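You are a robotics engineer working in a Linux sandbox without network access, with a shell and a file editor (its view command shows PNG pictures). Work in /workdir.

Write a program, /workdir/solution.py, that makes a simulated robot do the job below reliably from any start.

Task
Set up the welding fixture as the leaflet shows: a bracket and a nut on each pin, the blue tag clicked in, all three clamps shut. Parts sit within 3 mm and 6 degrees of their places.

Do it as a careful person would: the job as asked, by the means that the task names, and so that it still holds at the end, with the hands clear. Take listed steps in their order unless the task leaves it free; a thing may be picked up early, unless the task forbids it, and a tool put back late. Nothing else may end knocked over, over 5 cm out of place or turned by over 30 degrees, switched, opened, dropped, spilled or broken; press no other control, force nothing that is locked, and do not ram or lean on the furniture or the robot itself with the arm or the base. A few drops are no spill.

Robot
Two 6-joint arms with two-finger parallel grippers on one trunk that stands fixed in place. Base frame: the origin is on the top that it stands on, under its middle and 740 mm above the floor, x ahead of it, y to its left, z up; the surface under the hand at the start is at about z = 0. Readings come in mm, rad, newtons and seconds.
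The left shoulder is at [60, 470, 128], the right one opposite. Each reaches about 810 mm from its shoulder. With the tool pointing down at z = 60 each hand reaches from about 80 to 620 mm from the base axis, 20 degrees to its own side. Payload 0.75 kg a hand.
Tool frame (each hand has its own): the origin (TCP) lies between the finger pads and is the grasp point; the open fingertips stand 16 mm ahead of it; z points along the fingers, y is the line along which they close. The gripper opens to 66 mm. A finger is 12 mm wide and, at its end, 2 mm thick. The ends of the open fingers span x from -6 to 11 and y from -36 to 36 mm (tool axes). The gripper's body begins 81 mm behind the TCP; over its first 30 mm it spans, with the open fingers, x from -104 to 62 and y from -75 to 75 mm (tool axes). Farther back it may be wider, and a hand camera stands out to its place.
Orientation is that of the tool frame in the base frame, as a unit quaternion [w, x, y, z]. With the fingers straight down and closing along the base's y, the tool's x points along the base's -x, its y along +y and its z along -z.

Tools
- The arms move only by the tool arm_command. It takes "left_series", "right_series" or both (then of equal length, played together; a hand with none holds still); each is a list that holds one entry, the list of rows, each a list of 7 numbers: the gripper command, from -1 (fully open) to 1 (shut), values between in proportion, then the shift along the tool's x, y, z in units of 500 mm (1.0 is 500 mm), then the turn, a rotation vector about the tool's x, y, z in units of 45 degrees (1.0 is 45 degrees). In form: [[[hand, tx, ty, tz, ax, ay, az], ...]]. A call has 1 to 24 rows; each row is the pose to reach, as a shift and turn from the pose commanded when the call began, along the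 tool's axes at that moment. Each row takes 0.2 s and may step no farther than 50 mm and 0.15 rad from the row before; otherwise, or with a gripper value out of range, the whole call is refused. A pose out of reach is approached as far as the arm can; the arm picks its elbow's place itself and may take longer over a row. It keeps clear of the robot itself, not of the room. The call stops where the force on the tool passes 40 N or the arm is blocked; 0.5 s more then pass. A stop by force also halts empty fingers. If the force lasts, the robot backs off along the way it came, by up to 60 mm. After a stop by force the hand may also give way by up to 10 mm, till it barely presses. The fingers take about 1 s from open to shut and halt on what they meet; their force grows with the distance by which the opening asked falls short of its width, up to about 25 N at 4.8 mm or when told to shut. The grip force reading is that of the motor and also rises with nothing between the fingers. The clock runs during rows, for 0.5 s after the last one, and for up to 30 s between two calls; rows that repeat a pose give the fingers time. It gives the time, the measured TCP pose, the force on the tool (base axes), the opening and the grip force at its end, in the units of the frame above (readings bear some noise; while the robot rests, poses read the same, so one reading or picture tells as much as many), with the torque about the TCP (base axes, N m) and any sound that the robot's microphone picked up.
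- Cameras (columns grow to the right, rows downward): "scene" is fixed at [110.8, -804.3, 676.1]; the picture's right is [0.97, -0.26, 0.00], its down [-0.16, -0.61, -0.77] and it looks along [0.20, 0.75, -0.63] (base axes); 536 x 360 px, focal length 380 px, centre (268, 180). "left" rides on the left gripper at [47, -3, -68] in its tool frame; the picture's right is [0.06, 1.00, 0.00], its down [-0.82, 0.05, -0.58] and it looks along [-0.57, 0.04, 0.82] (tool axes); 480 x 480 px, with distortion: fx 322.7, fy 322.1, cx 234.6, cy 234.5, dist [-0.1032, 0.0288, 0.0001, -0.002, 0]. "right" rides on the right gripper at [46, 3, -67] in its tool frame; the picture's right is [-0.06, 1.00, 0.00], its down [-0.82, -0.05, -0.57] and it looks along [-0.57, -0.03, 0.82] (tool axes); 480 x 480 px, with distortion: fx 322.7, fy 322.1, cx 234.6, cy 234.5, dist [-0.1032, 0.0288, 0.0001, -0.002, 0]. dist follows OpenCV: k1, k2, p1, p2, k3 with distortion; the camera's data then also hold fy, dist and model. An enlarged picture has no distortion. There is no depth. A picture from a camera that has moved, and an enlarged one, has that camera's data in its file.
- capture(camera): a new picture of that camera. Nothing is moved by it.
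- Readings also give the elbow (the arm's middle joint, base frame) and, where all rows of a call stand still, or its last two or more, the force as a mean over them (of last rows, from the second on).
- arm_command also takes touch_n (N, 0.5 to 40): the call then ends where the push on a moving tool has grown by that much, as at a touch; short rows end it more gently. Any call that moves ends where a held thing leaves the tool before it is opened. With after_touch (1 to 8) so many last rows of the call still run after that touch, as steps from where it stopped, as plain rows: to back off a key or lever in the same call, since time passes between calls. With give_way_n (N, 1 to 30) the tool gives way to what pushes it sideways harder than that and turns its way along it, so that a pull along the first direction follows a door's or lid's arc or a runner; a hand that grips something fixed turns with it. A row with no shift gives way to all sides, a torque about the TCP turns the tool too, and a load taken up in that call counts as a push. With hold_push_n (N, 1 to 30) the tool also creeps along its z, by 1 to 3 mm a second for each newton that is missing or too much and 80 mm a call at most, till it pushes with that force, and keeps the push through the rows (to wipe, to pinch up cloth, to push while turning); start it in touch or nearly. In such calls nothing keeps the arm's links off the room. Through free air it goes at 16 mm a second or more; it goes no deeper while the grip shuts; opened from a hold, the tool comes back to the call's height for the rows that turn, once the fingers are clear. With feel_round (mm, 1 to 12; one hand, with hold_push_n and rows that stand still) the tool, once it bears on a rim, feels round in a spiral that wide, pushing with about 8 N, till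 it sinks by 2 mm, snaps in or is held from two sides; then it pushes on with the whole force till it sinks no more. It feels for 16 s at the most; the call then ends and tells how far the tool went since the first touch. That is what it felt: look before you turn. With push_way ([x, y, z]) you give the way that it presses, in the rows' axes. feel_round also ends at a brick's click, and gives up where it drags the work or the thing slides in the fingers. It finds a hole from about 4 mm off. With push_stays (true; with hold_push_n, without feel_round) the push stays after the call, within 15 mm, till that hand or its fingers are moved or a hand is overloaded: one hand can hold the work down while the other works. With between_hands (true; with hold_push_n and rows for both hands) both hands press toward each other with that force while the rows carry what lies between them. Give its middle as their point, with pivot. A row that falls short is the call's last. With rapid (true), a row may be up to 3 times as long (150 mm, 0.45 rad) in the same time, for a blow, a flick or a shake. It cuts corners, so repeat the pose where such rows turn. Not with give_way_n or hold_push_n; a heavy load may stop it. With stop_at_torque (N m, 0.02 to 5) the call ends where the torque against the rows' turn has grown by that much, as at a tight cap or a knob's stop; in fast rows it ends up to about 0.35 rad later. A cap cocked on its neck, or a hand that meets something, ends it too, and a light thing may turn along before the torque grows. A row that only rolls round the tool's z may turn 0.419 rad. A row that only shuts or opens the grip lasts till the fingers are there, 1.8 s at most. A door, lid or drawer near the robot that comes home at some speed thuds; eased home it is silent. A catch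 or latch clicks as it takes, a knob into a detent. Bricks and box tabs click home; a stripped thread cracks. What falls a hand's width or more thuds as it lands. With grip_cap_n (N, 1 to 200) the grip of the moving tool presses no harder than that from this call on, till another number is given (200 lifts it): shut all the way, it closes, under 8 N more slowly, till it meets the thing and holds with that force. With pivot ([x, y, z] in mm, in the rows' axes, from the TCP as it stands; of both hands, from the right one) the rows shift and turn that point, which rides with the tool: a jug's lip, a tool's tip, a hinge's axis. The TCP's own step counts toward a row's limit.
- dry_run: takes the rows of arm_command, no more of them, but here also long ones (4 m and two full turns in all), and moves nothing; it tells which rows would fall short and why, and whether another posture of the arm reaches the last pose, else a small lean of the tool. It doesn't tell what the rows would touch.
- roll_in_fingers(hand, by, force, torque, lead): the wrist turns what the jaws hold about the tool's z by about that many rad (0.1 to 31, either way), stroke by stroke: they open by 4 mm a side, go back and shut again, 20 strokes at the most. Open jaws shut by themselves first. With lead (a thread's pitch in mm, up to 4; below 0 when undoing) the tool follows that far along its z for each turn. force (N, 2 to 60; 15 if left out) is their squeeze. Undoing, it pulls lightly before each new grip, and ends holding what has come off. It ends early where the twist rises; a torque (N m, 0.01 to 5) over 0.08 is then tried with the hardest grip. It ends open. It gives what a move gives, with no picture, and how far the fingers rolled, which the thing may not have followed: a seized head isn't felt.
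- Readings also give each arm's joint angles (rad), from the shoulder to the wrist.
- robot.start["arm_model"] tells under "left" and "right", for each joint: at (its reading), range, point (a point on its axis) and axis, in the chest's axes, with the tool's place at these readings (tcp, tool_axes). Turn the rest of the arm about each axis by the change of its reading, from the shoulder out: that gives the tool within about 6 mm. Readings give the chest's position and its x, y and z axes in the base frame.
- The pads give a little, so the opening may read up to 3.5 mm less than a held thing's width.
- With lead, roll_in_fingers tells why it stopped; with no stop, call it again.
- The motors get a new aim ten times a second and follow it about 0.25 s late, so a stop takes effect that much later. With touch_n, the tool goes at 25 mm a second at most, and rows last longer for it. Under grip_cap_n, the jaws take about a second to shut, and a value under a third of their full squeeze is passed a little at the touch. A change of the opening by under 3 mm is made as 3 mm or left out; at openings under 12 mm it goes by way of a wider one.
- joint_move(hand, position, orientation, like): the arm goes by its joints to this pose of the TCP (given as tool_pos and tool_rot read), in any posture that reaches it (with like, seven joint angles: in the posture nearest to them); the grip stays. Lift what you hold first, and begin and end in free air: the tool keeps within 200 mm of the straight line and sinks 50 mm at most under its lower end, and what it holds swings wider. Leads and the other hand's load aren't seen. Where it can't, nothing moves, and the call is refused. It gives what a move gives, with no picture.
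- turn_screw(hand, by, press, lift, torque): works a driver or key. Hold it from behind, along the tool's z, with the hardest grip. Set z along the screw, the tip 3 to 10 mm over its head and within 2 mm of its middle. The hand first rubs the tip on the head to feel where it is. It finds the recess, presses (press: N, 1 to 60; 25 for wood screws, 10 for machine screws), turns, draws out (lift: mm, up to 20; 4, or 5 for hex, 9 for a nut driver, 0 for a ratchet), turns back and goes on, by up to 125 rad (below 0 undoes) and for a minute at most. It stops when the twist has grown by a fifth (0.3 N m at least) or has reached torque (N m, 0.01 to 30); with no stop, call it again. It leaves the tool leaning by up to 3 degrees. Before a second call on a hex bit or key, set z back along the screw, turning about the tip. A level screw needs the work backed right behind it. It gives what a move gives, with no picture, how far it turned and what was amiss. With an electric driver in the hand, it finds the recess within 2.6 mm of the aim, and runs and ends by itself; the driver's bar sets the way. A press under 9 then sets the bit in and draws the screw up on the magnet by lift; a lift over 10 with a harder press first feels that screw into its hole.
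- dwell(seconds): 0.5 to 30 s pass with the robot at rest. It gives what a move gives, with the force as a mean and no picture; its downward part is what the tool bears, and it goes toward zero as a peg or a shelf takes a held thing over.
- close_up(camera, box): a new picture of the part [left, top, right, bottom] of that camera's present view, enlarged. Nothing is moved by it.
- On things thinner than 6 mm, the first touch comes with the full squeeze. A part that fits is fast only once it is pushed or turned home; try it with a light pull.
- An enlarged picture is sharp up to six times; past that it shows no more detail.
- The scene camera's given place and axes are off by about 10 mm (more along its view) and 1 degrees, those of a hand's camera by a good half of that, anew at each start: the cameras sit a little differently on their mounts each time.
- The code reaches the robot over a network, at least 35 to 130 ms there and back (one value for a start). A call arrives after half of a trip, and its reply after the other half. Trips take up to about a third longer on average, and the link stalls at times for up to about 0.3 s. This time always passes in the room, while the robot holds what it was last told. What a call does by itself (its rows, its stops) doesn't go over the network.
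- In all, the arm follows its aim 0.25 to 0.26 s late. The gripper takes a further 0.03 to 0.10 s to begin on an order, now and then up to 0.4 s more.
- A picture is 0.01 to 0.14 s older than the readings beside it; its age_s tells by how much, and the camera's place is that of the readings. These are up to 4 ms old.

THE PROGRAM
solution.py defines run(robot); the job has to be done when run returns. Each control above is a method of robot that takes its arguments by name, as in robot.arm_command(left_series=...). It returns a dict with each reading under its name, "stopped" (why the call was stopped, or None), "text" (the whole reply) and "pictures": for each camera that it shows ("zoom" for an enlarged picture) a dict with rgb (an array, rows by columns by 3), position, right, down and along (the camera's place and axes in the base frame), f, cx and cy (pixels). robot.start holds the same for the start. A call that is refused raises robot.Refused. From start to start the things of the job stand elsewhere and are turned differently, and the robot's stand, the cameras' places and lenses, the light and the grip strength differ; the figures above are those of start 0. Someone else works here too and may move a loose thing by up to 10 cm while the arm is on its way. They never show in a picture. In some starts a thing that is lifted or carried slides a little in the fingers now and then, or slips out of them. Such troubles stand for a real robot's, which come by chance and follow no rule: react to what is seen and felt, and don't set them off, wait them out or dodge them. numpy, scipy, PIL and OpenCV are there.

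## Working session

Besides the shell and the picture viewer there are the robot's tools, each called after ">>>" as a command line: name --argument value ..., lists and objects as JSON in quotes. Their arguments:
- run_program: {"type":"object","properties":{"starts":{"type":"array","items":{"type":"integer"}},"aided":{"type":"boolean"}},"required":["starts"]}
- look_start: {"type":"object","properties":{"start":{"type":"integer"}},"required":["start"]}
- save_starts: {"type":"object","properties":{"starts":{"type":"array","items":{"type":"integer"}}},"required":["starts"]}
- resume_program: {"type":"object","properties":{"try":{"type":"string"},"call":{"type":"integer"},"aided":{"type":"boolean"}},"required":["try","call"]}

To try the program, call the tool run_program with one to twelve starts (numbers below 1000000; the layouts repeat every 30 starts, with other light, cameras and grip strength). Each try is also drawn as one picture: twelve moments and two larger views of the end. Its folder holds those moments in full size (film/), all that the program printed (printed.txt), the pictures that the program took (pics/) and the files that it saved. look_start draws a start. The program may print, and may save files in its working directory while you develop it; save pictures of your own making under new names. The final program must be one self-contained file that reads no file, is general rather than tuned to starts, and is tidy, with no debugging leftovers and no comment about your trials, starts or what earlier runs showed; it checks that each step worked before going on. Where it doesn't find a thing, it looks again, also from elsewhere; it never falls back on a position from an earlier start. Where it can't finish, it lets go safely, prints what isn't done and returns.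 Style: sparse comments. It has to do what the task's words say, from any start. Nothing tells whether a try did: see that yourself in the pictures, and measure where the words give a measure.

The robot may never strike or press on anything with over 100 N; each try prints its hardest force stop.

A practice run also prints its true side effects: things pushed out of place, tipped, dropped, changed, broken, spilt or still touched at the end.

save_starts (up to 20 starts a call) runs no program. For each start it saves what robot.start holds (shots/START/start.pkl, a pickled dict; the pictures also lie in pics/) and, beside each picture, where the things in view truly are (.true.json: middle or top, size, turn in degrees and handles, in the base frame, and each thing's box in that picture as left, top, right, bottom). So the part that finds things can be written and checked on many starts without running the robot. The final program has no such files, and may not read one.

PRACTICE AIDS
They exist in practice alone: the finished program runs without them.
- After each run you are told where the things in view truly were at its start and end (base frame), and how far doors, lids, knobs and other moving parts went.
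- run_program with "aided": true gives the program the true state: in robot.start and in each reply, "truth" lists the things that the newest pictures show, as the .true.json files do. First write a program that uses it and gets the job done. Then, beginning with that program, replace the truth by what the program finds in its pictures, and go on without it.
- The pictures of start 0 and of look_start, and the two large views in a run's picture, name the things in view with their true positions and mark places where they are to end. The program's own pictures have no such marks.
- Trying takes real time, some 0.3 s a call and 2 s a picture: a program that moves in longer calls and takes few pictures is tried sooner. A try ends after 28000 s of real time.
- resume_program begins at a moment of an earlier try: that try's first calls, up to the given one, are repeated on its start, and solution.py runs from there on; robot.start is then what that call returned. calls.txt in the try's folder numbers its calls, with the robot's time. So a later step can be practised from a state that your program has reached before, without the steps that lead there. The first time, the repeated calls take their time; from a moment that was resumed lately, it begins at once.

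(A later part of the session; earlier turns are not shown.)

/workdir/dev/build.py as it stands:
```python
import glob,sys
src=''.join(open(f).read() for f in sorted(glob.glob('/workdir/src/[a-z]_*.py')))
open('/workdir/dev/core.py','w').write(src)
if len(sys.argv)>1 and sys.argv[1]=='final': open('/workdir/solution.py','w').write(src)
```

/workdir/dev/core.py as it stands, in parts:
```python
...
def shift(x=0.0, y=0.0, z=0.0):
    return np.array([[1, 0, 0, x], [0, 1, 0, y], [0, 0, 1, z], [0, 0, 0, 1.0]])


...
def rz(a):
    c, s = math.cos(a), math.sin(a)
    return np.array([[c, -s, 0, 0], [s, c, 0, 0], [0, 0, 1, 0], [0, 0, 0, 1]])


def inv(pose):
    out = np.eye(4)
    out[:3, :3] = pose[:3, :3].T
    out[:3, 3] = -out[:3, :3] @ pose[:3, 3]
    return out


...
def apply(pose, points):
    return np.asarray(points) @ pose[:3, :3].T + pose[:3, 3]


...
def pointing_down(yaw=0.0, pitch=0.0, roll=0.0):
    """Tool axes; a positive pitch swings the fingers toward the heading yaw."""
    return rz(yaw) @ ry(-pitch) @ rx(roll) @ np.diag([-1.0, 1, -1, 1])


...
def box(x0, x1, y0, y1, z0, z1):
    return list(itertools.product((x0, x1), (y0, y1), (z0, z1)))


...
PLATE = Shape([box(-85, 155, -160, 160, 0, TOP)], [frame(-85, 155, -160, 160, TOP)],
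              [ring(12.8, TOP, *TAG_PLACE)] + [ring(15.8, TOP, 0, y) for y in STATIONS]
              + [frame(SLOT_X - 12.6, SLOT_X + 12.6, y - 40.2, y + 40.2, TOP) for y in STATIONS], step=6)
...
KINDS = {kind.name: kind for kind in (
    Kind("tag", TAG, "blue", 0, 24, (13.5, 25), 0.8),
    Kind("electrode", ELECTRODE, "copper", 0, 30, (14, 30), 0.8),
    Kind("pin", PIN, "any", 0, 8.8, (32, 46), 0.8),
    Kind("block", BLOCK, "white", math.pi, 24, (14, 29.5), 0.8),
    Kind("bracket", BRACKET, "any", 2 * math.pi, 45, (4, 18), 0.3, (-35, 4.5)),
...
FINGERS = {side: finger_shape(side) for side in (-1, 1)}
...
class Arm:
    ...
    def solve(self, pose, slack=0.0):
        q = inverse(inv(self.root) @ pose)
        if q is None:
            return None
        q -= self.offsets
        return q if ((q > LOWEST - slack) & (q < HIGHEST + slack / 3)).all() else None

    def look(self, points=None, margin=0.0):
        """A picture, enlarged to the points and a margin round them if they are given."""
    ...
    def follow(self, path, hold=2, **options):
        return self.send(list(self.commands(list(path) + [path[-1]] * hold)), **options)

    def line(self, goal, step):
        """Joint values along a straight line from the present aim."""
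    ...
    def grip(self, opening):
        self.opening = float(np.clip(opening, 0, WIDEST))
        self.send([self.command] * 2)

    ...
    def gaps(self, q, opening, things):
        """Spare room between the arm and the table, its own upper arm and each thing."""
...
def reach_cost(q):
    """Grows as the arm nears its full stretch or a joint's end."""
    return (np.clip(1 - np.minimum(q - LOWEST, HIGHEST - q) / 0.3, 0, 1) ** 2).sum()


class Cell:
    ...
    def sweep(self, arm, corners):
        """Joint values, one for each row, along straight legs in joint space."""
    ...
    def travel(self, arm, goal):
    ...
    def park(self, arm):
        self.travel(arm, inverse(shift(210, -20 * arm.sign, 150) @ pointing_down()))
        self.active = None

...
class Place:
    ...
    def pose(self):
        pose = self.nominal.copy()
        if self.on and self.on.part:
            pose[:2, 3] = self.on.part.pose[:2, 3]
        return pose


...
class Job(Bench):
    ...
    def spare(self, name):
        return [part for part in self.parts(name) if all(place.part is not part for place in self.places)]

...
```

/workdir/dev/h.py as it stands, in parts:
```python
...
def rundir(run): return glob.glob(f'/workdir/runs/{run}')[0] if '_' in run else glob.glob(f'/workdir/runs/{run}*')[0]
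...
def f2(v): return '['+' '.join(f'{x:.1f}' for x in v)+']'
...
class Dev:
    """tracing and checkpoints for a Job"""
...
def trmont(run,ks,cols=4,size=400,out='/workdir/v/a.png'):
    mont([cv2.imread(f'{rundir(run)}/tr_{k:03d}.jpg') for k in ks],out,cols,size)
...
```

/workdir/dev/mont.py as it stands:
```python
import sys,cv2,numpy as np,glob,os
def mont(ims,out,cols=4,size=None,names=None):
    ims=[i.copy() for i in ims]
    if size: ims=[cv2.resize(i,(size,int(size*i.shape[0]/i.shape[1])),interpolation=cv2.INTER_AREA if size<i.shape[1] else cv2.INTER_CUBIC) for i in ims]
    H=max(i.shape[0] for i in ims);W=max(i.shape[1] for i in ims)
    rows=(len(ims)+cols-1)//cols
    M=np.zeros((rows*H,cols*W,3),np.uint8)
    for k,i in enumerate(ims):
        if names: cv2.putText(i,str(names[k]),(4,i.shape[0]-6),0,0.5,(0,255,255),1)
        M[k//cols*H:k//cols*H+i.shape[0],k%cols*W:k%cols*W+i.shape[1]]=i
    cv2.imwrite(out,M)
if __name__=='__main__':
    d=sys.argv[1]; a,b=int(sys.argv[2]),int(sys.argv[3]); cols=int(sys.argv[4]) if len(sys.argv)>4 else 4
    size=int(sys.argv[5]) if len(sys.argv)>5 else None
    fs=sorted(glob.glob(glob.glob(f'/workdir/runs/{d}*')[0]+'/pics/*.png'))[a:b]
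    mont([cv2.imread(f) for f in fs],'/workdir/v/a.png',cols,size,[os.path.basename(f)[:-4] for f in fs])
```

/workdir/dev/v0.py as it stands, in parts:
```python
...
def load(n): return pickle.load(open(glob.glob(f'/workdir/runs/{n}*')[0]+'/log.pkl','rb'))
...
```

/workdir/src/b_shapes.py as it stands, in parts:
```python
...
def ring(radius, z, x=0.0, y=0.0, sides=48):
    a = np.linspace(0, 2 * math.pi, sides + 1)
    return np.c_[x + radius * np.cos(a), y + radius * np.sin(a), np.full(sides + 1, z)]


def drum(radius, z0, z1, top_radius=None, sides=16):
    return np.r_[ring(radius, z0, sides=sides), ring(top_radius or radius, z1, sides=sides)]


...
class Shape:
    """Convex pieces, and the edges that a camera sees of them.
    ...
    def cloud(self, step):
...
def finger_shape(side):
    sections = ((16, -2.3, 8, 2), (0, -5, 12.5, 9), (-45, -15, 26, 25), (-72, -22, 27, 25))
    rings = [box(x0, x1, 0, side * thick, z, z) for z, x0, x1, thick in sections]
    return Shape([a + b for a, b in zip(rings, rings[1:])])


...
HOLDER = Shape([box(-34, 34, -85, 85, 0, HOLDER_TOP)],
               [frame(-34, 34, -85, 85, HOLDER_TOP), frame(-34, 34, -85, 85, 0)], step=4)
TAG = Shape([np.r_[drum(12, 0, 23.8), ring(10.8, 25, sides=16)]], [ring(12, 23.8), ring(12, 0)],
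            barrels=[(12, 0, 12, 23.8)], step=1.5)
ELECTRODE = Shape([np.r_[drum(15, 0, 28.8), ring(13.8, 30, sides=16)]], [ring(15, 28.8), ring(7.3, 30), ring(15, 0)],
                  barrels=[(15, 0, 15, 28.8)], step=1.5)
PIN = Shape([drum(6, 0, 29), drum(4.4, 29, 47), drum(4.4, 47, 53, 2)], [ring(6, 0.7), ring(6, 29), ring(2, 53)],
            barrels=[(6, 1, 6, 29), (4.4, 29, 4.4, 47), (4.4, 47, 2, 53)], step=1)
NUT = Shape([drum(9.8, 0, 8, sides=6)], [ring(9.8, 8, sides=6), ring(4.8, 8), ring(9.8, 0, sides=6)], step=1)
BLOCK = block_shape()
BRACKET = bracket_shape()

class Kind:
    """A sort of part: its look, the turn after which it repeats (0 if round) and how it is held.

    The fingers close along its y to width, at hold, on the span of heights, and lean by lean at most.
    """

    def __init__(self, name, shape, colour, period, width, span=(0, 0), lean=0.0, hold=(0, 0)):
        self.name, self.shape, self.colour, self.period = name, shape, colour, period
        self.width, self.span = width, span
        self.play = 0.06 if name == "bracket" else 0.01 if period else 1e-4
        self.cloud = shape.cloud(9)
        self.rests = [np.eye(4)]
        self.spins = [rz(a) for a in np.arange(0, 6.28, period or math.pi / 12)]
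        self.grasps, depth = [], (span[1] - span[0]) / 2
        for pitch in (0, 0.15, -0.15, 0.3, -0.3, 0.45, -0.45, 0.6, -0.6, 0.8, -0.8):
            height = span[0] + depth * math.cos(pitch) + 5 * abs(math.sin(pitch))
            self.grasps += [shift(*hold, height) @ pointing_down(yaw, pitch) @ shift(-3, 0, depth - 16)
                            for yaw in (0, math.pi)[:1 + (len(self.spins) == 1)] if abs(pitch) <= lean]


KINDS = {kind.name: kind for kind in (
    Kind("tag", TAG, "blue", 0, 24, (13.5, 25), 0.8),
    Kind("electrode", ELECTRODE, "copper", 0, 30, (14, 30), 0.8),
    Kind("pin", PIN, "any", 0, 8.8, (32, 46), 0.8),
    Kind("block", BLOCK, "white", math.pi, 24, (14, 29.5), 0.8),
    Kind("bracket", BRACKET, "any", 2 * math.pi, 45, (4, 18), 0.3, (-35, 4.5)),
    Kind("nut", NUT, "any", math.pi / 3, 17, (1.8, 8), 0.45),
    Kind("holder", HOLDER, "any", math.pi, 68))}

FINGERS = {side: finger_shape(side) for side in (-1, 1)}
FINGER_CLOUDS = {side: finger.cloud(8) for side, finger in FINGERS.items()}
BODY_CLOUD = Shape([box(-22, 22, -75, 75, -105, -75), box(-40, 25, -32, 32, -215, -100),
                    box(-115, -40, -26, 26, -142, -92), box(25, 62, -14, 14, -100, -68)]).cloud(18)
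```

```bash
cd /workdir; cat runs/021*/trace.txt | cut -c1-110
```

```text
161 move pin right True 1.12 26
163 #1 take pin r [0.7 0.5 0.1 0.0 0.0 0.0] 115 0.96 0.98 x2.8
165 #2 take pin r [-0.4 -0.2 0.1 0.0 0.0 0.0] 117 0.97 0.94 x2.6
169   grip pin [-0.3 0.4 -0.2 0.2 0.1 0.1] 7.5
172 #3 load pin r [0.5 0.8 -0.0 0.3 0.3 0.0] 126 0.94 1.00 x2.3
174 #4 load pin r [0.7 1.1 -0.5 0.3 0.8 -0.0] 127 0.91 1.00 x1.6
174 #5 under electrode r [0.7 1.3 0.0 -0.0 0.0 0.0] 98 0.93 0.84 x1.6
174   over [1.8 -0.1 36.8]
174 ckpt over
175   press -5 [0.0 0.0] [1.3 -0.4 -3.3] [5.6 19.9 0.6]
176   press -12 [1.3 -0.4] [2.1 -1.1 -12.1] [1.5 5.1 4.4]
177   down [2.9 0.7 -2.4] [1.7 7.5 10.0]
181 #6 check pin r [-2.2 0.2 0.4 0.1 0.7 0.0] 89 0.70 1.00 x3.6
181 ckpt step
181 move pin right True 0.29 0
183 #7 take pin r [-1.3 -0.2 0.2 0.0 0.0 -0.0] 105 0.97 1.00 x4.3
185 #8 take pin r [0.2 0.0 0.2 0.0 0.0 -0.0] 104 0.93 1.00 x4.0
187   grip pin [0.2 0.4 0.1 0.1 0.1 -0.0] 7.5
190 #9 load pin r [-0.4 1.0 0.3 0.4 0.3 0.0] 106 0.92 1.00 x3.2
192 #10 load pin r [-0.0 1.2 -0.8 0.2 0.5 -0.0] 107 0.90 1.00 x2.4
192 #11 under electrode r [-0.3 0.7 0.0 -0.0 0.0 -0.0] 93 0.94 0.69 x2.4
192   over [1.3 -0.1 36.8]
192 ckpt over
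193   press -5 [0.0 0.0] [0.4 0.0 -3.4] [6.7 18.9 1.7]
194   press -12 [0.4 0.0] [0.4 -0.2 -11.6] [1.6 4.3 3.1]
195   down [0.9 -0.1 -1.7] [1.6 5.8 8.5]
199 #12 check pin r [-1.6 0.4 0.5 0.3 1.4 -0.0] 77 0.79 1.00 x4.8
199 ckpt step
199 move pin right True 0.27 0
201 #13 take pin r [-1.7 -0.0 0.2 0.0 0.0 -0.0] 104 0.94 0.98 x4.3
203 #14 take pin r [-0.0 -0.0 0.2 0.0 0.0 -0.0] 104 0.94 0.96 x3.9
205   grip pin [0.1 -0.0 -0.3 -0.1 -0.1 -0.0] 7.5
208 #15 load pin r [0.8 0.6 -0.3 -0.1 0.3 -0.0] 100 0.93 1.00 x3.2
210 #16 load pin r [-0.2 0.6 -0.2 -0.0 0.3 -0.0] 100 0.86 1.00 x2.4
210 #17 under electrode r [-0.1 0.7 0.0 -0.0 0.0 -0.0] 92 0.91 0.72 x2.4
210   over [0.6 -0.3 35.7]
210 ckpt over
211   press -5 [0.0 0.0] [0.6 0.4 -4.9] [0.8 0.9 5.2]
212   press -12 [0.6 0.4] [0.4 0.6 -12.5] [0.9 1.4 3.3]
213   down [0.8 0.7 -1.3] [1.6 1.9 9.5]
217 #18 check pin r [-1.1 0.4 0.3 0.1 1.2 -0.0] 79 0.65 1.00 x4.8
217 ckpt step
217 move block right False 4.83 17
219 #19 take block r [0.7 -0.1 0.8 -0.0 -0.1 0.2] 137 0.84 0.99 x1.7
221 #20 take block r [-0.2 0.1 0.2 -0.0 -0.0 -0.0] 148 0.88 0.99 x1.6
223   grip block [-0.1 -0.7 0.4 0.1 0.1 -0.0] 23.1
227 #21 load block r [0.1 1.0 0.1 -0.1 -0.1 -0.2] 180 0.83 0.93 x1.3
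228   over [-0.6 0.9 6.2]
228 ckpt over
229   down [-0.5 1.5 -0.5] [2.0 10.1 12.7]
233 #22 check block r [1.6 1.3 -0.2 -0.1 -0.2 -0.1] 112 0.94 1.00 x1.9
233 move block left True 3.22 46
237 #23 take block l [0.1 0.4 -0.1 -0.0 -0.0 -0.1] 126 0.82 0.94 x1.4
239 #24 take block l [0.3 -0.1 0.0 -0.0 -0.0 0.0] 124 0.86 0.82 x1.3
243   grip block [0.1 0.5 -0.2 0.2 0.1 -0.1] 23.1
247 #25 load block l [-0.3 -0.2 -1.8 -0.0 0.7 0.2] 106 0.93 1.00 x1.0
248   over [0.5 0.6 16.6]
248 ckpt over
249   press -5.0 [0.0 0.0] [1.1 0.4 -1.2] [-1.0 7.1 11.1]
251   press -5.0 [-0.1 0.0] [0.8 -2.0 -1.2] [0.3 1.3 8.4]
253   press -5.0 [-0.1 0.0] [0.3 -2.2 -1.5] [-0.4 2.0 8.7]
255   press -5.0 [-0.1 0.0] [0.2 -2.7 -2.0] [-0.2 0.2 7.0]
257   press -5.0 [-0.1 0.0] [0.4 -1.8 -1.7] [-0.4 1.7 7.9]
259 #26 load block l [-1.8 -0.2 0.0 -0.1 2.6 0.3] 106 0.87 1.00 x1.0
259   over [-1.9 -0.9 13.1]
259 ckpt over
260   press -5.0 [0.0 0.0] [-0.1 0.7 -5.2] [-5.9 5.9 1.4]
261   down [0.3 0.3 -0.7] [-1.6 5.8 8.9]
265 #27 check block l [0.2 -0.7 -0.3 0.0 -0.1 0.1] 124 0.93 0.95 x1.6
265 ckpt step
```

```bash
cd /workdir/dev; cat > q1.py <<'E'
from h import *
j=pickle.load(open('/workdir/runs/021_start6/ck_265.pkl','rb'))
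for p in j.loose: p.kind=KINDS[p.kind.name]
for place in [p for p in j.places if p.kind.name=='block'][:2]:
  part=j.spare('block')[0]
  things=j.things(part)
  names=[{id(PLATE):'plate'}.get(id(t.shape),t.kind.name if t.kind else 'L' if t in j.levers else 'fix%d'%j.fixed.index(t)) for t in things]
  for arm in j.arms:
   for off in (0,12,22):
    row=[]
    for pitch in(0,.15,.3,.45,.6):
      best=None
      for spin in (0,math.pi):
       for yaw in (0,math.pi):
        depth=7.75;height=14+depth*math.cos(pitch)+5*abs(math.sin(pitch))
        tool=place.pose@rz(spin)@shift(-off,0,height)@pointing_down(0,pitch)@rz(yaw)@shift(-3,0,depth-16)
        gs=[];rc=0
        for out in(0,11,22,33,45):
            q=arm.solve(shift(z=out)@tool)
            if q is None: break
            gs.append(arm.gaps(q,32,things)[2:]);rc=max(rc,reach_cost(q))
        else:
            g=np.min(gs,0);g[0]=99
            if not best or g.min()>best[0]: best=(g.min(),names[g.argmin()],rc)
      row.append('%5.1f %-5s %.1f'%best if best else '       -       ')
    print(place.pose[1,3],arm.side[0],'%2d'%off,' | '.join(row))
E
python3 q1.py; python3 - <<'E'
import sys; sys.path.insert(0,'/workdir/dev')
from h import *
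trmont('021',[4,6,12,18,21,25,26,27],4,480)
E
```

```text
-100.0 r  0  -9.9 L     0.0 |  -9.9 L     0.0 | -12.2 L     0.0 |  -6.3 L     0.2 |  -0.7 fix8  0.0
-100.0 r 12 -10.4 L     0.0 | -11.3 L     0.0 |  -1.4 L     0.0 |   2.1 fix8  0.0 |   7.9 fix8  0.0
-100.0 r 22 -10.2 L     0.0 |  -3.7 L     0.0 |   1.8 fix8  0.0 |   9.5 fix8  0.0 |  11.8 fix8  0.0
-100.0 l  0        -        |  -9.9 L     0.0 | -12.2 L     0.0 |  -6.3 L     0.0 |  -5.3 L     0.0
-100.0 l 12 -10.4 L     0.6 | -11.3 L     0.0 |  -1.4 L     0.0 |   0.8 L     0.0 |  -8.6 L     0.0
-100.0 l 22 -10.2 L     0.1 |  -3.7 L     0.0 |   0.4 L     0.0 |  -1.9 L     0.0 |  -8.9 L     0.0
0.0 r  0  -9.9 L     1.0 | -10.8 L     0.0 | -12.2 L     0.0 |  -6.3 L     0.0 |  -3.1 L     0.0
0.0 r 12 -10.5 L     0.2 | -11.3 L     0.0 |  -1.4 L     0.0 |   2.1 fix9  0.0 |  -4.3 L     0.0
0.0 r 22 -10.2 L     0.0 |  -3.7 L     0.0 |   0.4 L     0.0 |  -1.9 L     0.0 |  -8.9 L     0.0
0.0 l  0  -9.9 L     0.0 |  -9.9 L     0.0 | -12.2 L     0.0 |  -6.3 L     0.0 |  -5.3 L     0.0
0.0 l 12 -10.4 L     0.0 | -11.3 L     0.0 |  -1.4 L     0.0 |   2.1 fix9  1.4 |  -8.6 L     0.0
0.0 l 22 -10.2 L     0.0 |  -3.7 L     0.0 |   0.4 L     0.0 |  -1.9 L     0.0 |  -8.9 L     0.0
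```

View /workdir/v/a.png

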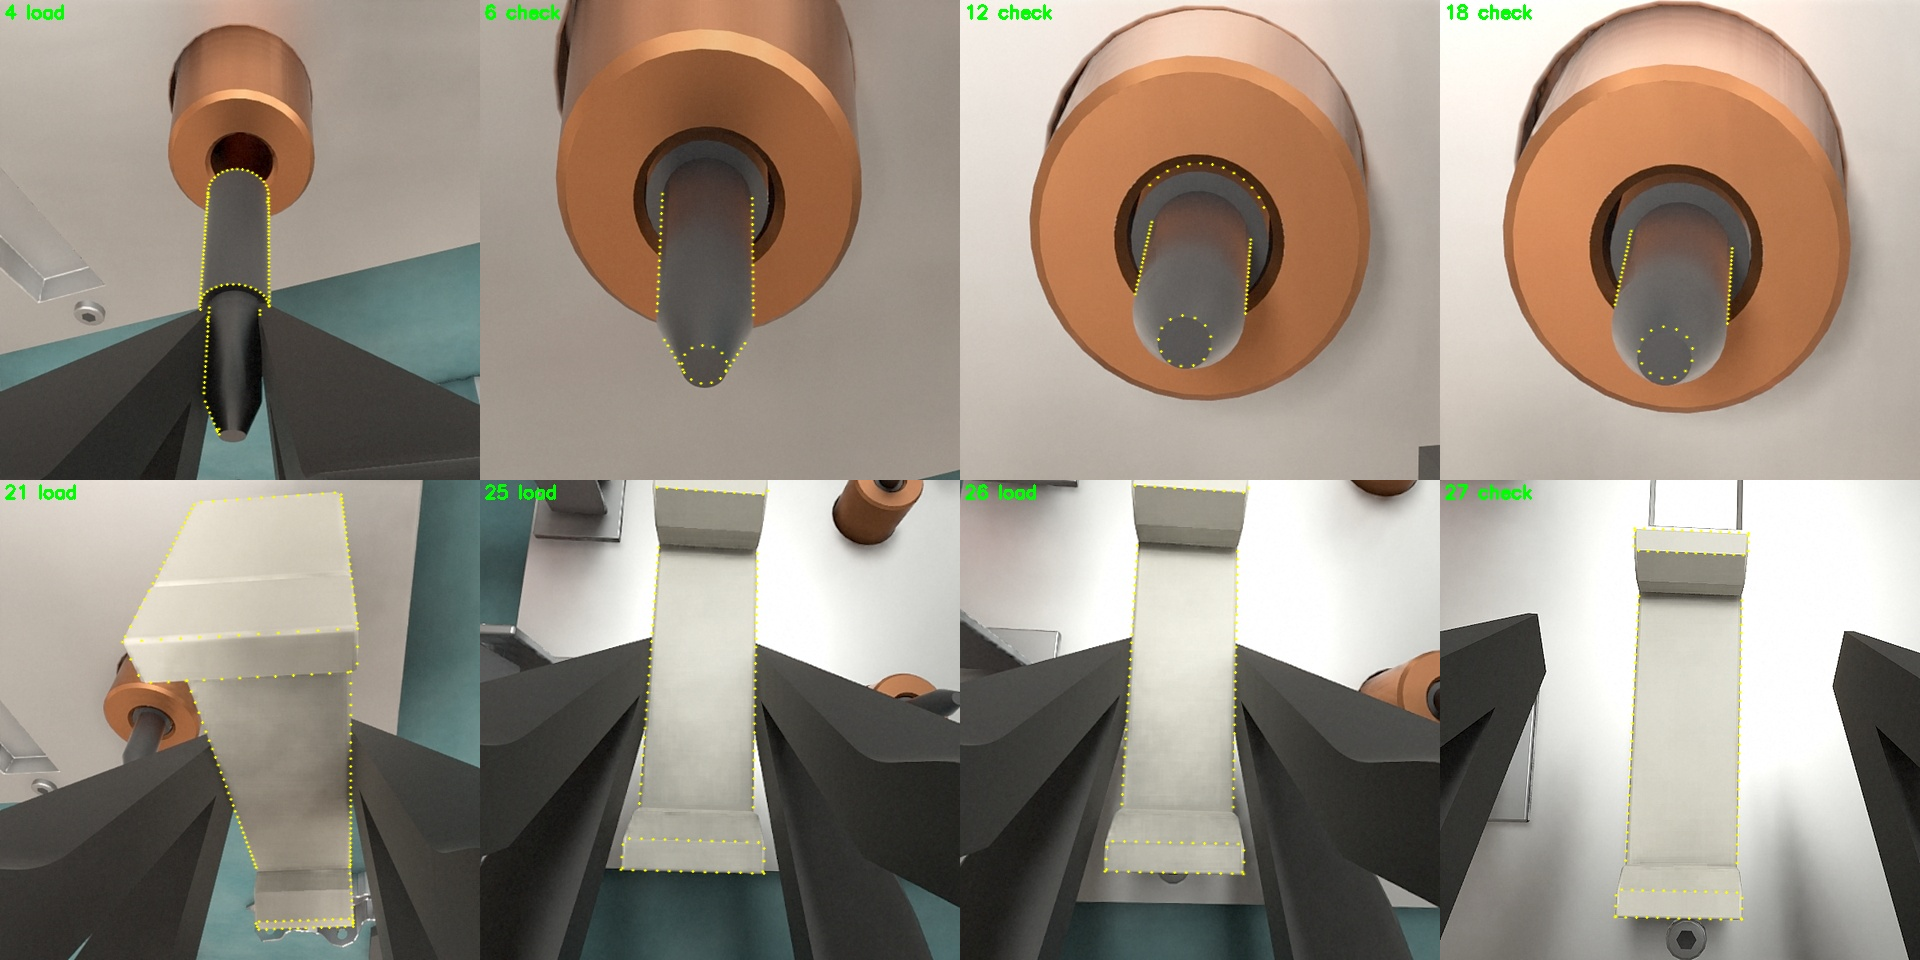

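```bash
cd /workdir/dev; cat > ../solution.py <<'E'
import sys; sys.path.insert(0,'/workdir/dev')
from h import *
def run(robot):
    D=Dev(robot,('021',265));j=D.job;R,L=j.arms;Z=[]
    j.park(L)
    j.travel(R,R.solve(shift(-20,-90,110)@pointing_down(math.pi/2)))
    j.active=None
    j.travel(L,L.solve(shift(-10,130,170)@pointing_down(-math.pi/2,.9)))
    for yaw,op in ((90,66),(90,32),(0,32),(0,66),(-60,32),(180,32)):
        j.active=None;R.opening=op
        q=R.solve(shift(-20,-90,110)@pointing_down(math.radians(yaw)))
        if q is None: print('no',yaw);continue
        R.follow(j.sweep(R,[R.aim,q]));R.grip(op)
        v=L.look();Z.append((v.rgb,v.camera,v.focal,v.middle,R.tool,R.width))
    pickle.dump(Z,open('z.pkl','wb'))
E
cat > g1.py <<'E'
from h import *
Z=pickle.load(open(rundir('022')+'/z.pkl','rb'));ims=[]
BOX=[box(-22, 22, -75, 75, -105, -75), box(-40, 25, -32, 32, -215, -100),box(-115, -40, -26, 26, -142, -92), box(25, 62, -14, 14, -100, -68)]
for rgb,cam,f,m,tool,w in Z:
    im=cv2.resize(((rgb[...,::-1]/255.)**.5*255).astype(np.uint8),None,fx=2,fy=2,interpolation=cv2.INTER_CUBIC)
    def pr(P):
        l=apply(inv(cam)@tool,P);return np.round((l[:,:2]/l[:,2:]*f+m+.5)*2-.5).astype(np.int32)
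    for P in BOX+[p+(0,s*w/2,0) for s,F in FINGERS.items() for p in F.pieces]:
        cv2.polylines(im,[cv2.convexHull(pr(P))],True,(0,255,255),1)
    ims.append(im[100:800,130:830])
mont(ims,'/workdir/v/a.png',3,660)
E
```

```text
(no output)
```

>>> resume_program --try "021_start6" --call 265

```text
start 6: the program ran to its end; ended at 575 s after 22 calls; force stops 0; side effects: none; picture: runs/022_start6/film.png
truly, at the start (base frame, mm): copper electrode middle [417.0, -314.0, 15.0], turned -112.0 degrees; white rest block middle [517.0, -199.0, 21.0], turned -20.0 degrees; bracket blank middle [185.0, 345.0, 17.0], turned 12.0 degrees; weld nut middle [193.0, -165.0, 24.0], turned -98.0 degrees; copper electrode middle [277.0, -473.0, 15.0], turned -159.0 degrees; black locating pin middle [248.0, -209.0, 31.0], turned -98.0 degrees; white rest block middle [47.0, -173.0, 21.0], turned -82.0 degrees; bracket blank middle [388.0, 481.0, 17.0], turned -135.0 degrees; weld nut middle [253.0, -173.0, 24.0], turned -98.0 degrees; copper electrode middle [324.0, -351.0, 15.0], turned 28.0 degrees; black locating pin middle [307.0, -217.0, 31.0], turned -98.0 degrees; white rest block middle [405.0, -220.0, 21.0], turned 117.0 degrees; bracket blank middle [444.0, 205.0, 17.0], turned 84.0 degrees; weld nut middle [312.0, -182.0, 24.0], turned -98.0 degrees; blue data tag middle [407.0, -150.0, 13.0], turned 83.0 degrees; middle red clamp middle [404.0, 50.0, 79.0], turned to 90.0 degrees (shut 0.0, open 90.0)
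truly, at the end (base frame, mm): copper electrode middle [245.0, -50.0, 23.0], turned -66.0 degrees; white rest block middle [517.0, -199.0, 21.0], turned -20.0 degrees; bracket blank middle [185.0, 345.0, 17.0], turned 12.0 degrees; weld nut middle [192.0, -168.0, 24.0], turned -98.0 degrees; copper electrode middle [244.0, 150.0, 23.0], turned 153.0 degrees; black locating pin middle [244.0, 50.0, 35.0], turned -75.0 degrees; white rest block middle [320.0, 149.0, 29.0], turned 90.0 degrees; bracket blank middle [388.0, 481.0, 17.0], turned -135.0 degrees; weld nut middle [251.0, -176.0, 24.0], turned -98.0 degrees; copper electrode middle [244.0, 50.0, 23.0], turned 74.0 degrees; black locating pin middle [244.0, -49.0, 35.0], turned -75.0 degrees; white rest block middle [405.0, -220.0, 21.0], turned 117.0 degrees; bracket blank middle [444.0, 205.0, 17.0], turned 84.0 degrees; weld nut middle [310.0, -184.0, 24.0], turned -97.0 degrees; blue data tag middle [183.0, 0.0, 21.0], turned 82.0 degrees; right red clamp middle [404.0, -50.0, 79.0], turned to 90.0 degrees (shut 0.0, open 90.0)
truly, parts that move: middle red clamp turns from 0 (shut) to 90 (open) degrees: 90 at the start, 90 to 90 on the way, 90 at the end; right red clamp turns from 0 (shut) to 90 (open) degrees: 90 at the start, 90 to 90 on the way, 90 at the end; left red clamp turns from 0 (shut) to 90 (open) degrees: 90 at the start, 90 to 90 on the way, 90 at the end
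```

```bash
cd /workdir/dev; python3 g1.py
```

```text
(no output)
```

View /workdir/v/a.png

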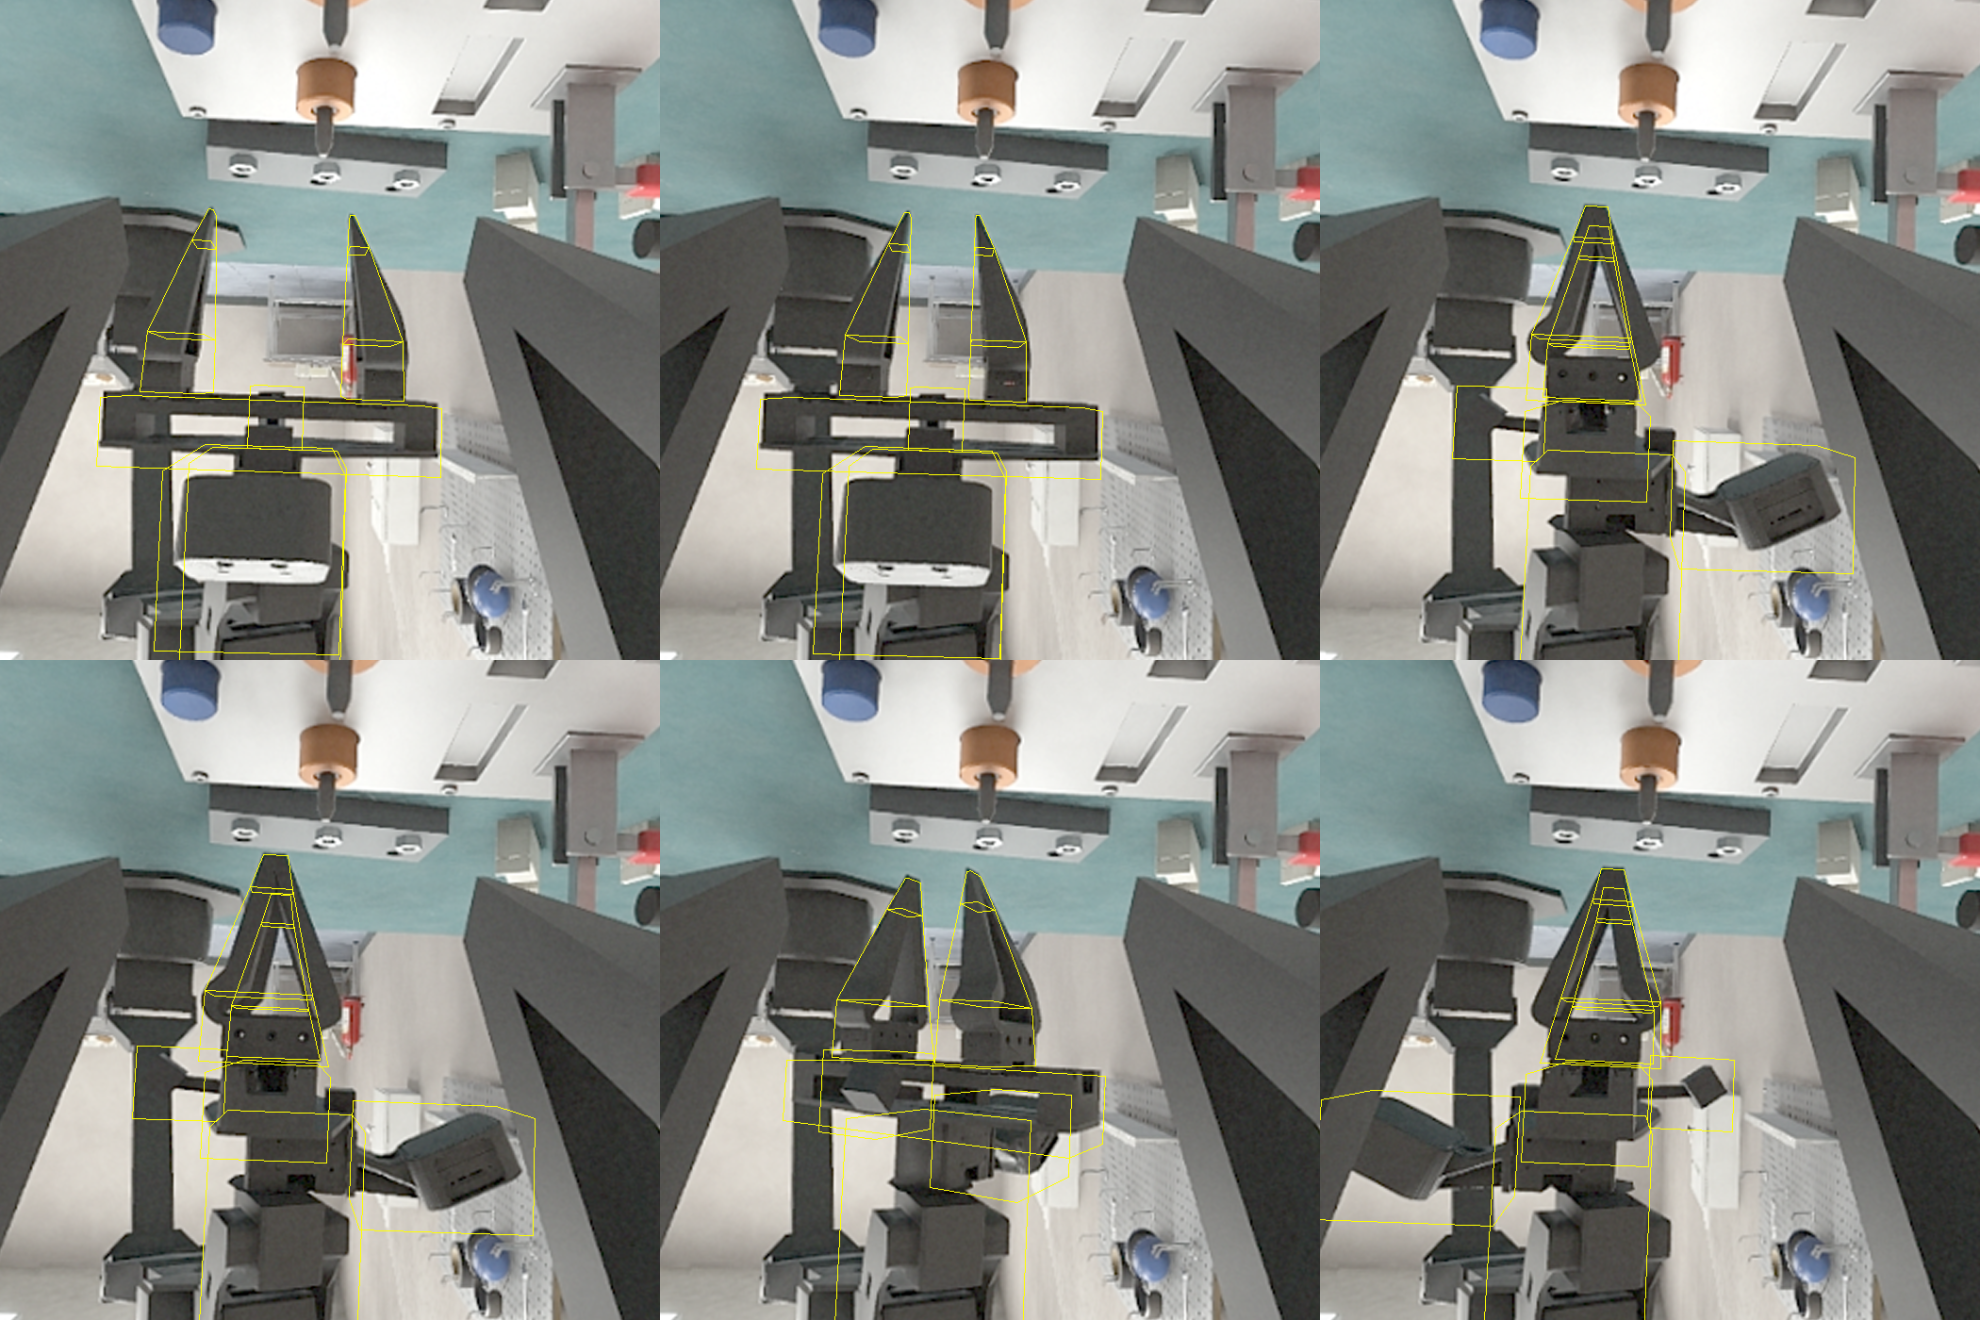

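```bash
cd /workdir/dev; cat > g2.py <<'E'
from h import *
Z=pickle.load(open(rundir('022')+'/z.pkl','rb'));ims=[]
def rect(i,axis,c):
    rgb,cam,f,m,tool,w=Z[i];s=3
    a,z=np.meshgrid(np.arange(-125,85,1/s),np.arange(-190,25,1/s))
    side=np.sign(apply(inv(tool),cam[:3,3])[1-axis])
    P=np.zeros((*a.shape,3));P[...,axis]=a;P[...,1-axis]=c*side;P[...,2]=z
    l=apply(inv(cam)@tool,P);u=(l[...,:2]/l[...,2:]*f+m).astype(np.float32)
    im=cv2.remap(((rgb[...,::-1]/255.)**.45*255).astype(np.uint8),u,None,cv2.INTER_CUBIC)
    for g in range(-120,81,20): cv2.line(im,((g+125)*s,0),((g+125)*s,999),(0,255,255) if g==0 else (255,160,0),1);cv2.putText(im,str(g),((g+125)*s+1,10),0,.35,(0,0,255),1)
    for g in range(-180,21,20): cv2.line(im,(0,(g+190)*s),(999,(g+190)*s),(255,160,0),1);cv2.putText(im,str(g),(0,(g+190)*s),0,.35,(0,0,255),1)
    cv2.putText(im,f'{i} c={c} eye {f2(apply(inv(tool),cam[:3,3]))}',(30,640),0,.6,(0,0,255),2);ims.append(im)
rect(2,0,22);rect(2,0,75);rect(5,0,22);rect(5,0,75);rect(1,1,22);rect(1,1,105)
mont(ims,'/workdir/v/a.png',3,640)
E
python3 g2.py
```

```text
(no output)
```

View /workdir/v/a.png

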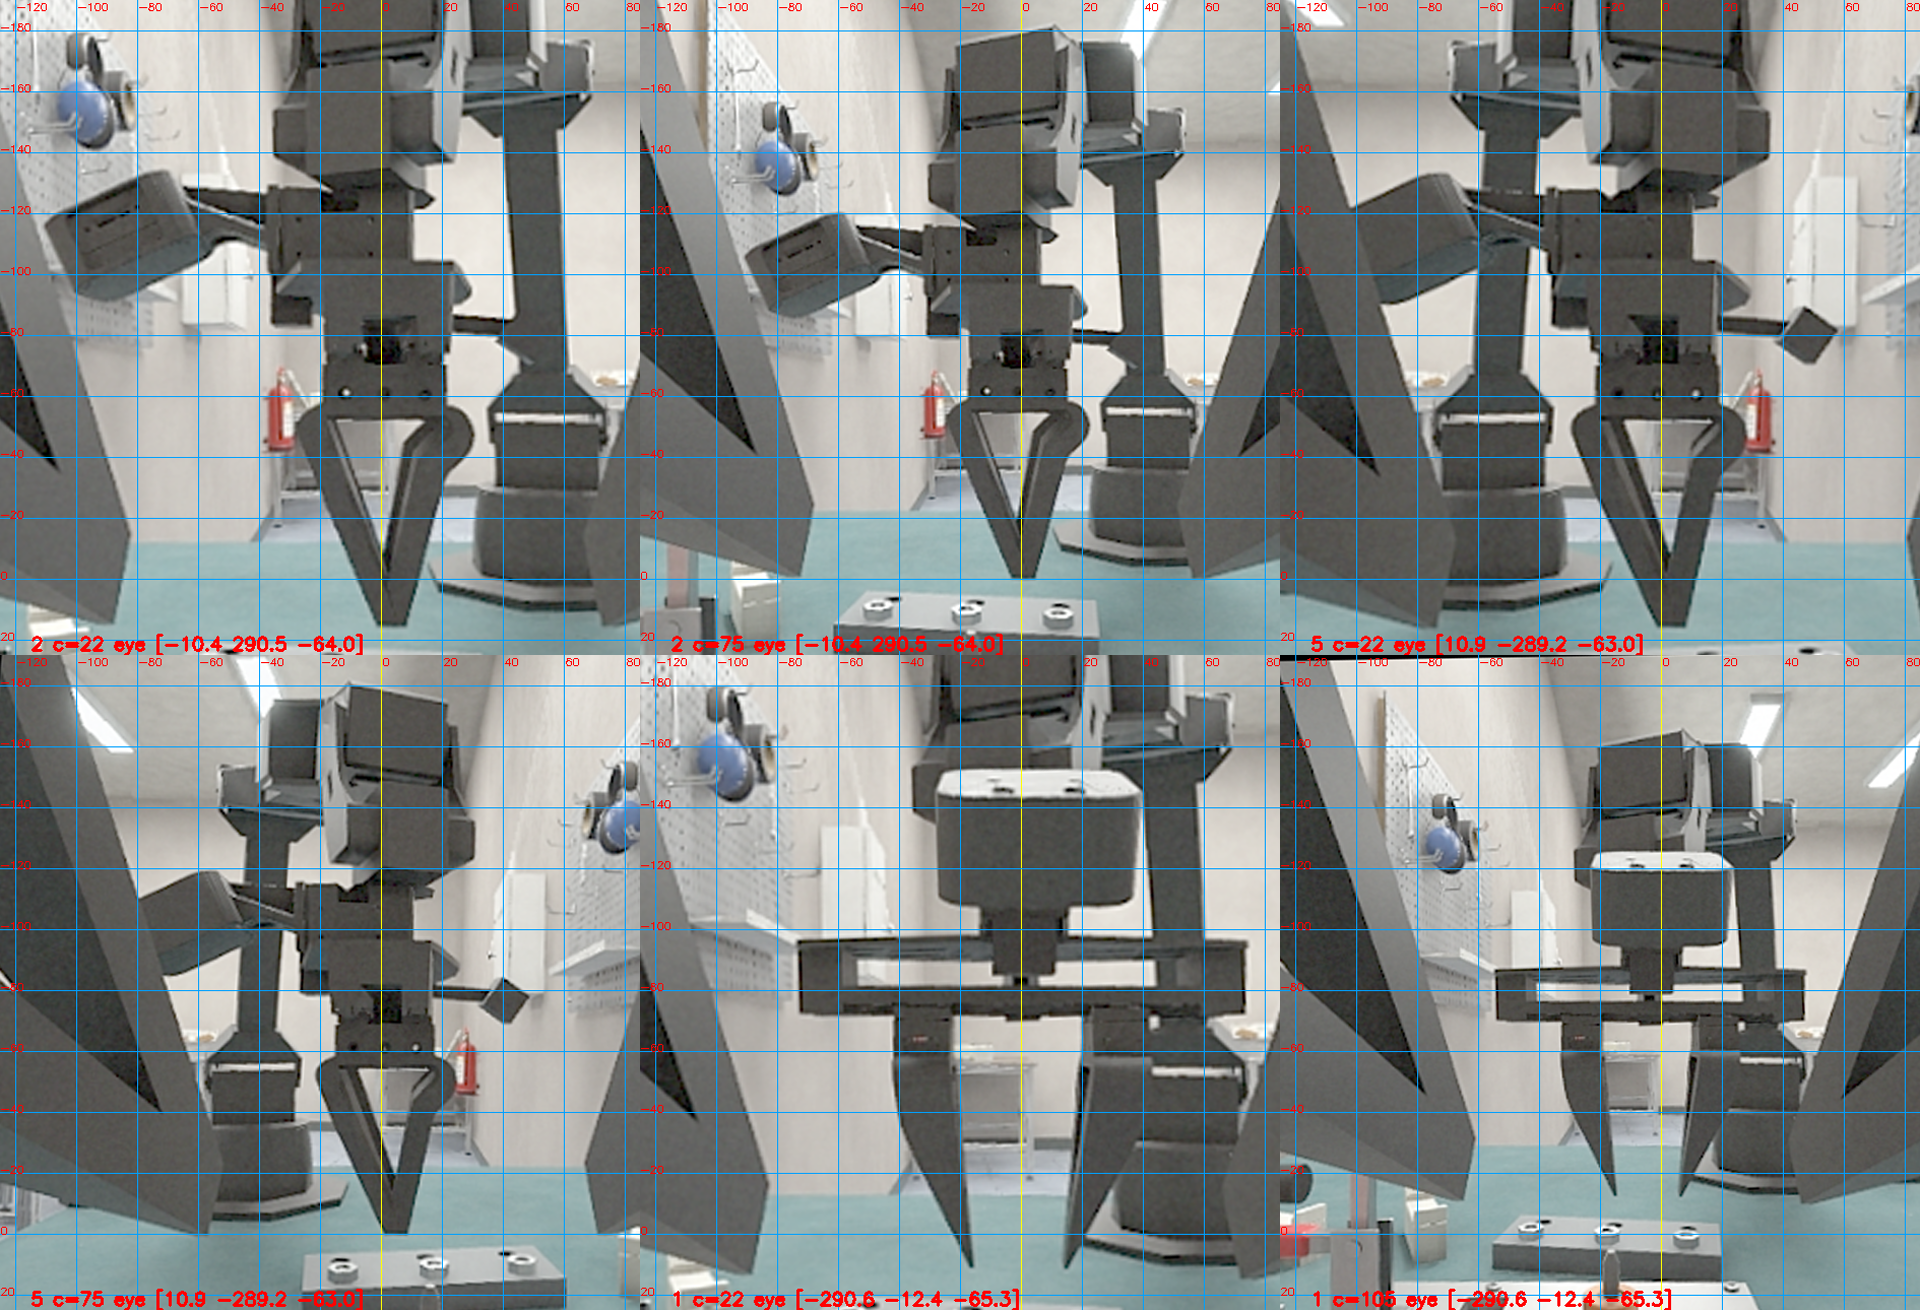

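```bash
cd /workdir/src; cat > /workdir/dev/ed.py <<'E'
def sub(f,a,b,n=1):
    f='/workdir/src/'+f;s=open(f).read(); assert s.count(a)>=1,(f,a); open(f,'w').write(s.replace(a,b) if n==0 else s.replace(a,b,n))
def between(f,a,b,new):
    f='/workdir/src/'+f;s=open(f).read();i=s.index(a);k=s.index(b,i+1) if b else len(s);open(f,'w').write(s[:i]+new+s[k:])
E
cd ../dev; python3 - <<'E'
from ed import *
sub('b_shapes.py','sections = ((16, -2.3, 8, 2), (0, -5, 12.5, 9), (-45, -15, 26, 25), (-72, -22, 27, 25))',
 'sections = ((16, -2.3, 8, 2), (0, -7, 12.5, 9), (-45, -25, 26, 25), (-72, -20, 24, 25))')
between('b_shapes.py','BODY_CLOUD = ',None,'''HOUSING = [(x, y, z) for x, z in ((-110, -117), (-68, -133), (-60, -108), (-98, -91)) for y in (-23, 23)]
BODY_CLOUD = Shape([box(-18, 18, -75, 75, -90, -72), box(-26, 26, -75, 75, -97, -88), box(-38, 14, -23, 23, -130, -83),
                    drum(38, -215, -130), box(-66, -38, -14, 14, -128, -106), HOUSING,
                    box(18, 58, -9, 9, -90, -69)]).cloud(14)

''')
between('b_shapes.py','class Kind:','FINGERS = ','''class Kind:
    """A sort of part: its look, the turn after which it repeats (0 if round) and how it is held.

    The fingers close along its y to width, at one of the holds, on the span of heights, and lean by lean at most.
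    """

    def __init__(self, name, shape, colour, period, width, span=(0, 0), lean=0.0, holds=((0, 0),)):
        self.name, self.shape, self.colour, self.period = name, shape, colour, period
        self.width, self.span = width, span
        self.play = 0.06 if name == "bracket" else 0.01 if period else 1e-4
        self.cloud = shape.cloud(9)
        self.rests = [np.eye(4)]
        self.spins = [rz(a) for a in np.arange(0, 6.28, period or math.pi / 12)]
        self.grasps, depth = [], (span[1] - span[0]) / 2
        for hold, pitch in itertools.product(holds, (0, 0.15, -0.15, 0.3, -0.3, 0.45, -0.45, 0.6, -0.6, 0.8, -0.8)):
            height = span[0] + depth * math.cos(pitch) + 5 * abs(math.sin(pitch))
            self.grasps += [shift(*hold, height) @ pointing_down(yaw, pitch) @ shift(-3, 0, depth - 16)
                            for yaw in (0, math.pi)[:1 + (len(self.spins) == 1)] if abs(pitch) <= lean]


KINDS = {kind.name: kind for kind in (
    Kind("tag", TAG, "blue", 0, 24, (13.5, 25), 0.8),
    Kind("electrode", ELECTRODE, "copper", 0, 30, (14, 30), 0.8),
    Kind("pin", PIN, "any", 0, 8.8, (32, 46), 0.8),
    Kind("block", BLOCK, "white", math.pi, 24, (14, 29.5), 0.8, [(x, 0) for x in (0, -11, 11, -22, 22)]),
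    Kind("bracket", BRACKET, "any", 2 * math.pi, 45, (4, 18), 0.3, [(-35, 4.5)]),
    Kind("nut", NUT, "any", math.pi / 3, 17, (1.8, 8), 0.45),
    Kind("holder", HOLDER, "any", math.pi, 68))}

''')
sub('b_shapes.py','''[ring(6, 0.7), ring(6, 29), ring(2, 53)],
            barrels=[''','''[ring(6, 0.7), ring(6, 29), ring(2, 53)],
            [ring(4.4, 47)], [''')
E
python3 build.py; sed -i 's/for off in (0,12,22)/for off in (0,11,16,22)/; s/for pitch in(0,.15,.3,.45,.6)/for pitch in(.15,.22,.3,.38,.45,.6)/' q1.py; python3 q1.py; python3 -c "
from core import *
print(len(BODY_CLOUD),len(FINGER_CLOUDS[1]))"
```

```text
-100.0 r  0 -10.3 L     0.0 | -10.3 L     0.0 |  -9.6 L     0.0 |  -8.1 L     0.0 |  -8.2 L     0.4 |  -3.0 L     0.0
-100.0 r 11 -10.8 L     0.0 |  -8.3 L     0.0 |  -6.8 L     0.0 |  -2.4 L     0.0 |   0.2 L     0.0 |   5.0 fix8  0.0
-100.0 r 16  -9.4 L     0.0 |  -6.2 L     0.0 |  -1.8 L     0.0 |   0.4 fix8  0.0 |   2.9 fix8  0.0 |   7.5 fix8  0.0
-100.0 r 22  -4.3 L     0.0 |  -0.7 fix8  0.0 |   1.8 fix8  0.0 |   5.6 fix8  0.0 |   7.9 fix8  0.0 |   9.6 fix8  0.0
-100.0 l  0 -10.3 L     0.0 | -10.3 L     0.0 |  -9.6 L     0.0 |  -8.1 L     0.0 |  -8.2 L     0.0 |  -6.5 L     0.0
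-100.0 l 11 -10.8 L     0.0 |  -8.3 L     0.0 |  -6.8 L     0.0 |  -2.6 L     0.0 |  -2.6 L     0.0 |  -4.2 L     0.0
-100.0 l 16  -9.4 L     0.0 |  -6.2 L     0.0 |  -2.5 L     0.0 |  -1.8 L     0.0 |   0.7 fix8  0.0 |  -3.7 L     0.0
-100.0 l 22  -4.3 L     0.0 |  -2.6 L     0.0 |  -2.6 L     0.0 |   1.9 fix8  0.0 |   2.4 L     0.0 |  -9.3 L     0.0
0.0 r  0 -10.3 L     0.0 | -10.3 L     0.0 |  -9.6 L     0.0 |  -8.1 L     0.0 |  -8.2 L     0.0 |  -6.5 L     0.0
0.0 r 11 -10.8 L     0.0 |  -8.3 L     0.0 |  -6.8 L     0.0 |  -2.6 L     0.0 |  -2.6 L     0.0 |  -4.2 L     0.0
0.0 r 16  -9.4 L     0.0 |  -6.2 L     0.0 |  -2.5 L     0.0 |  -1.8 L     0.0 |   0.7 fix9  0.0 |  -3.9 L     0.0
0.0 r 22  -4.3 L     0.0 |  -2.6 L     0.0 |  -2.6 L     0.0 |   1.9 fix9  0.0 |   1.2 L     0.0 |  -9.3 L     0.0
0.0 l  0 -10.3 L     0.0 | -10.3 L     0.0 |  -9.6 L     0.0 |  -8.1 L     0.0 |  -8.2 L     0.0 |  -6.5 L     0.0
0.0 l 11 -10.8 L     0.0 |  -8.3 L     0.0 |  -6.8 L     0.0 |  -2.6 L     0.4 |  -2.6 L     0.0 |  -4.2 L     0.0
0.0 l 16  -9.4 L     0.0 |  -6.2 L     0.0 |  -2.5 L     0.0 |  -1.8 L     0.0 |   0.7 fix9  0.0 |  -3.7 L     0.0
0.0 l 22  -4.3 L     0.0 |  -2.6 L     0.0 |  -2.6 L     0.0 |   1.9 fix9  0.0 |   2.4 L     0.0 |  -9.3 L     0.0
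522 205
```

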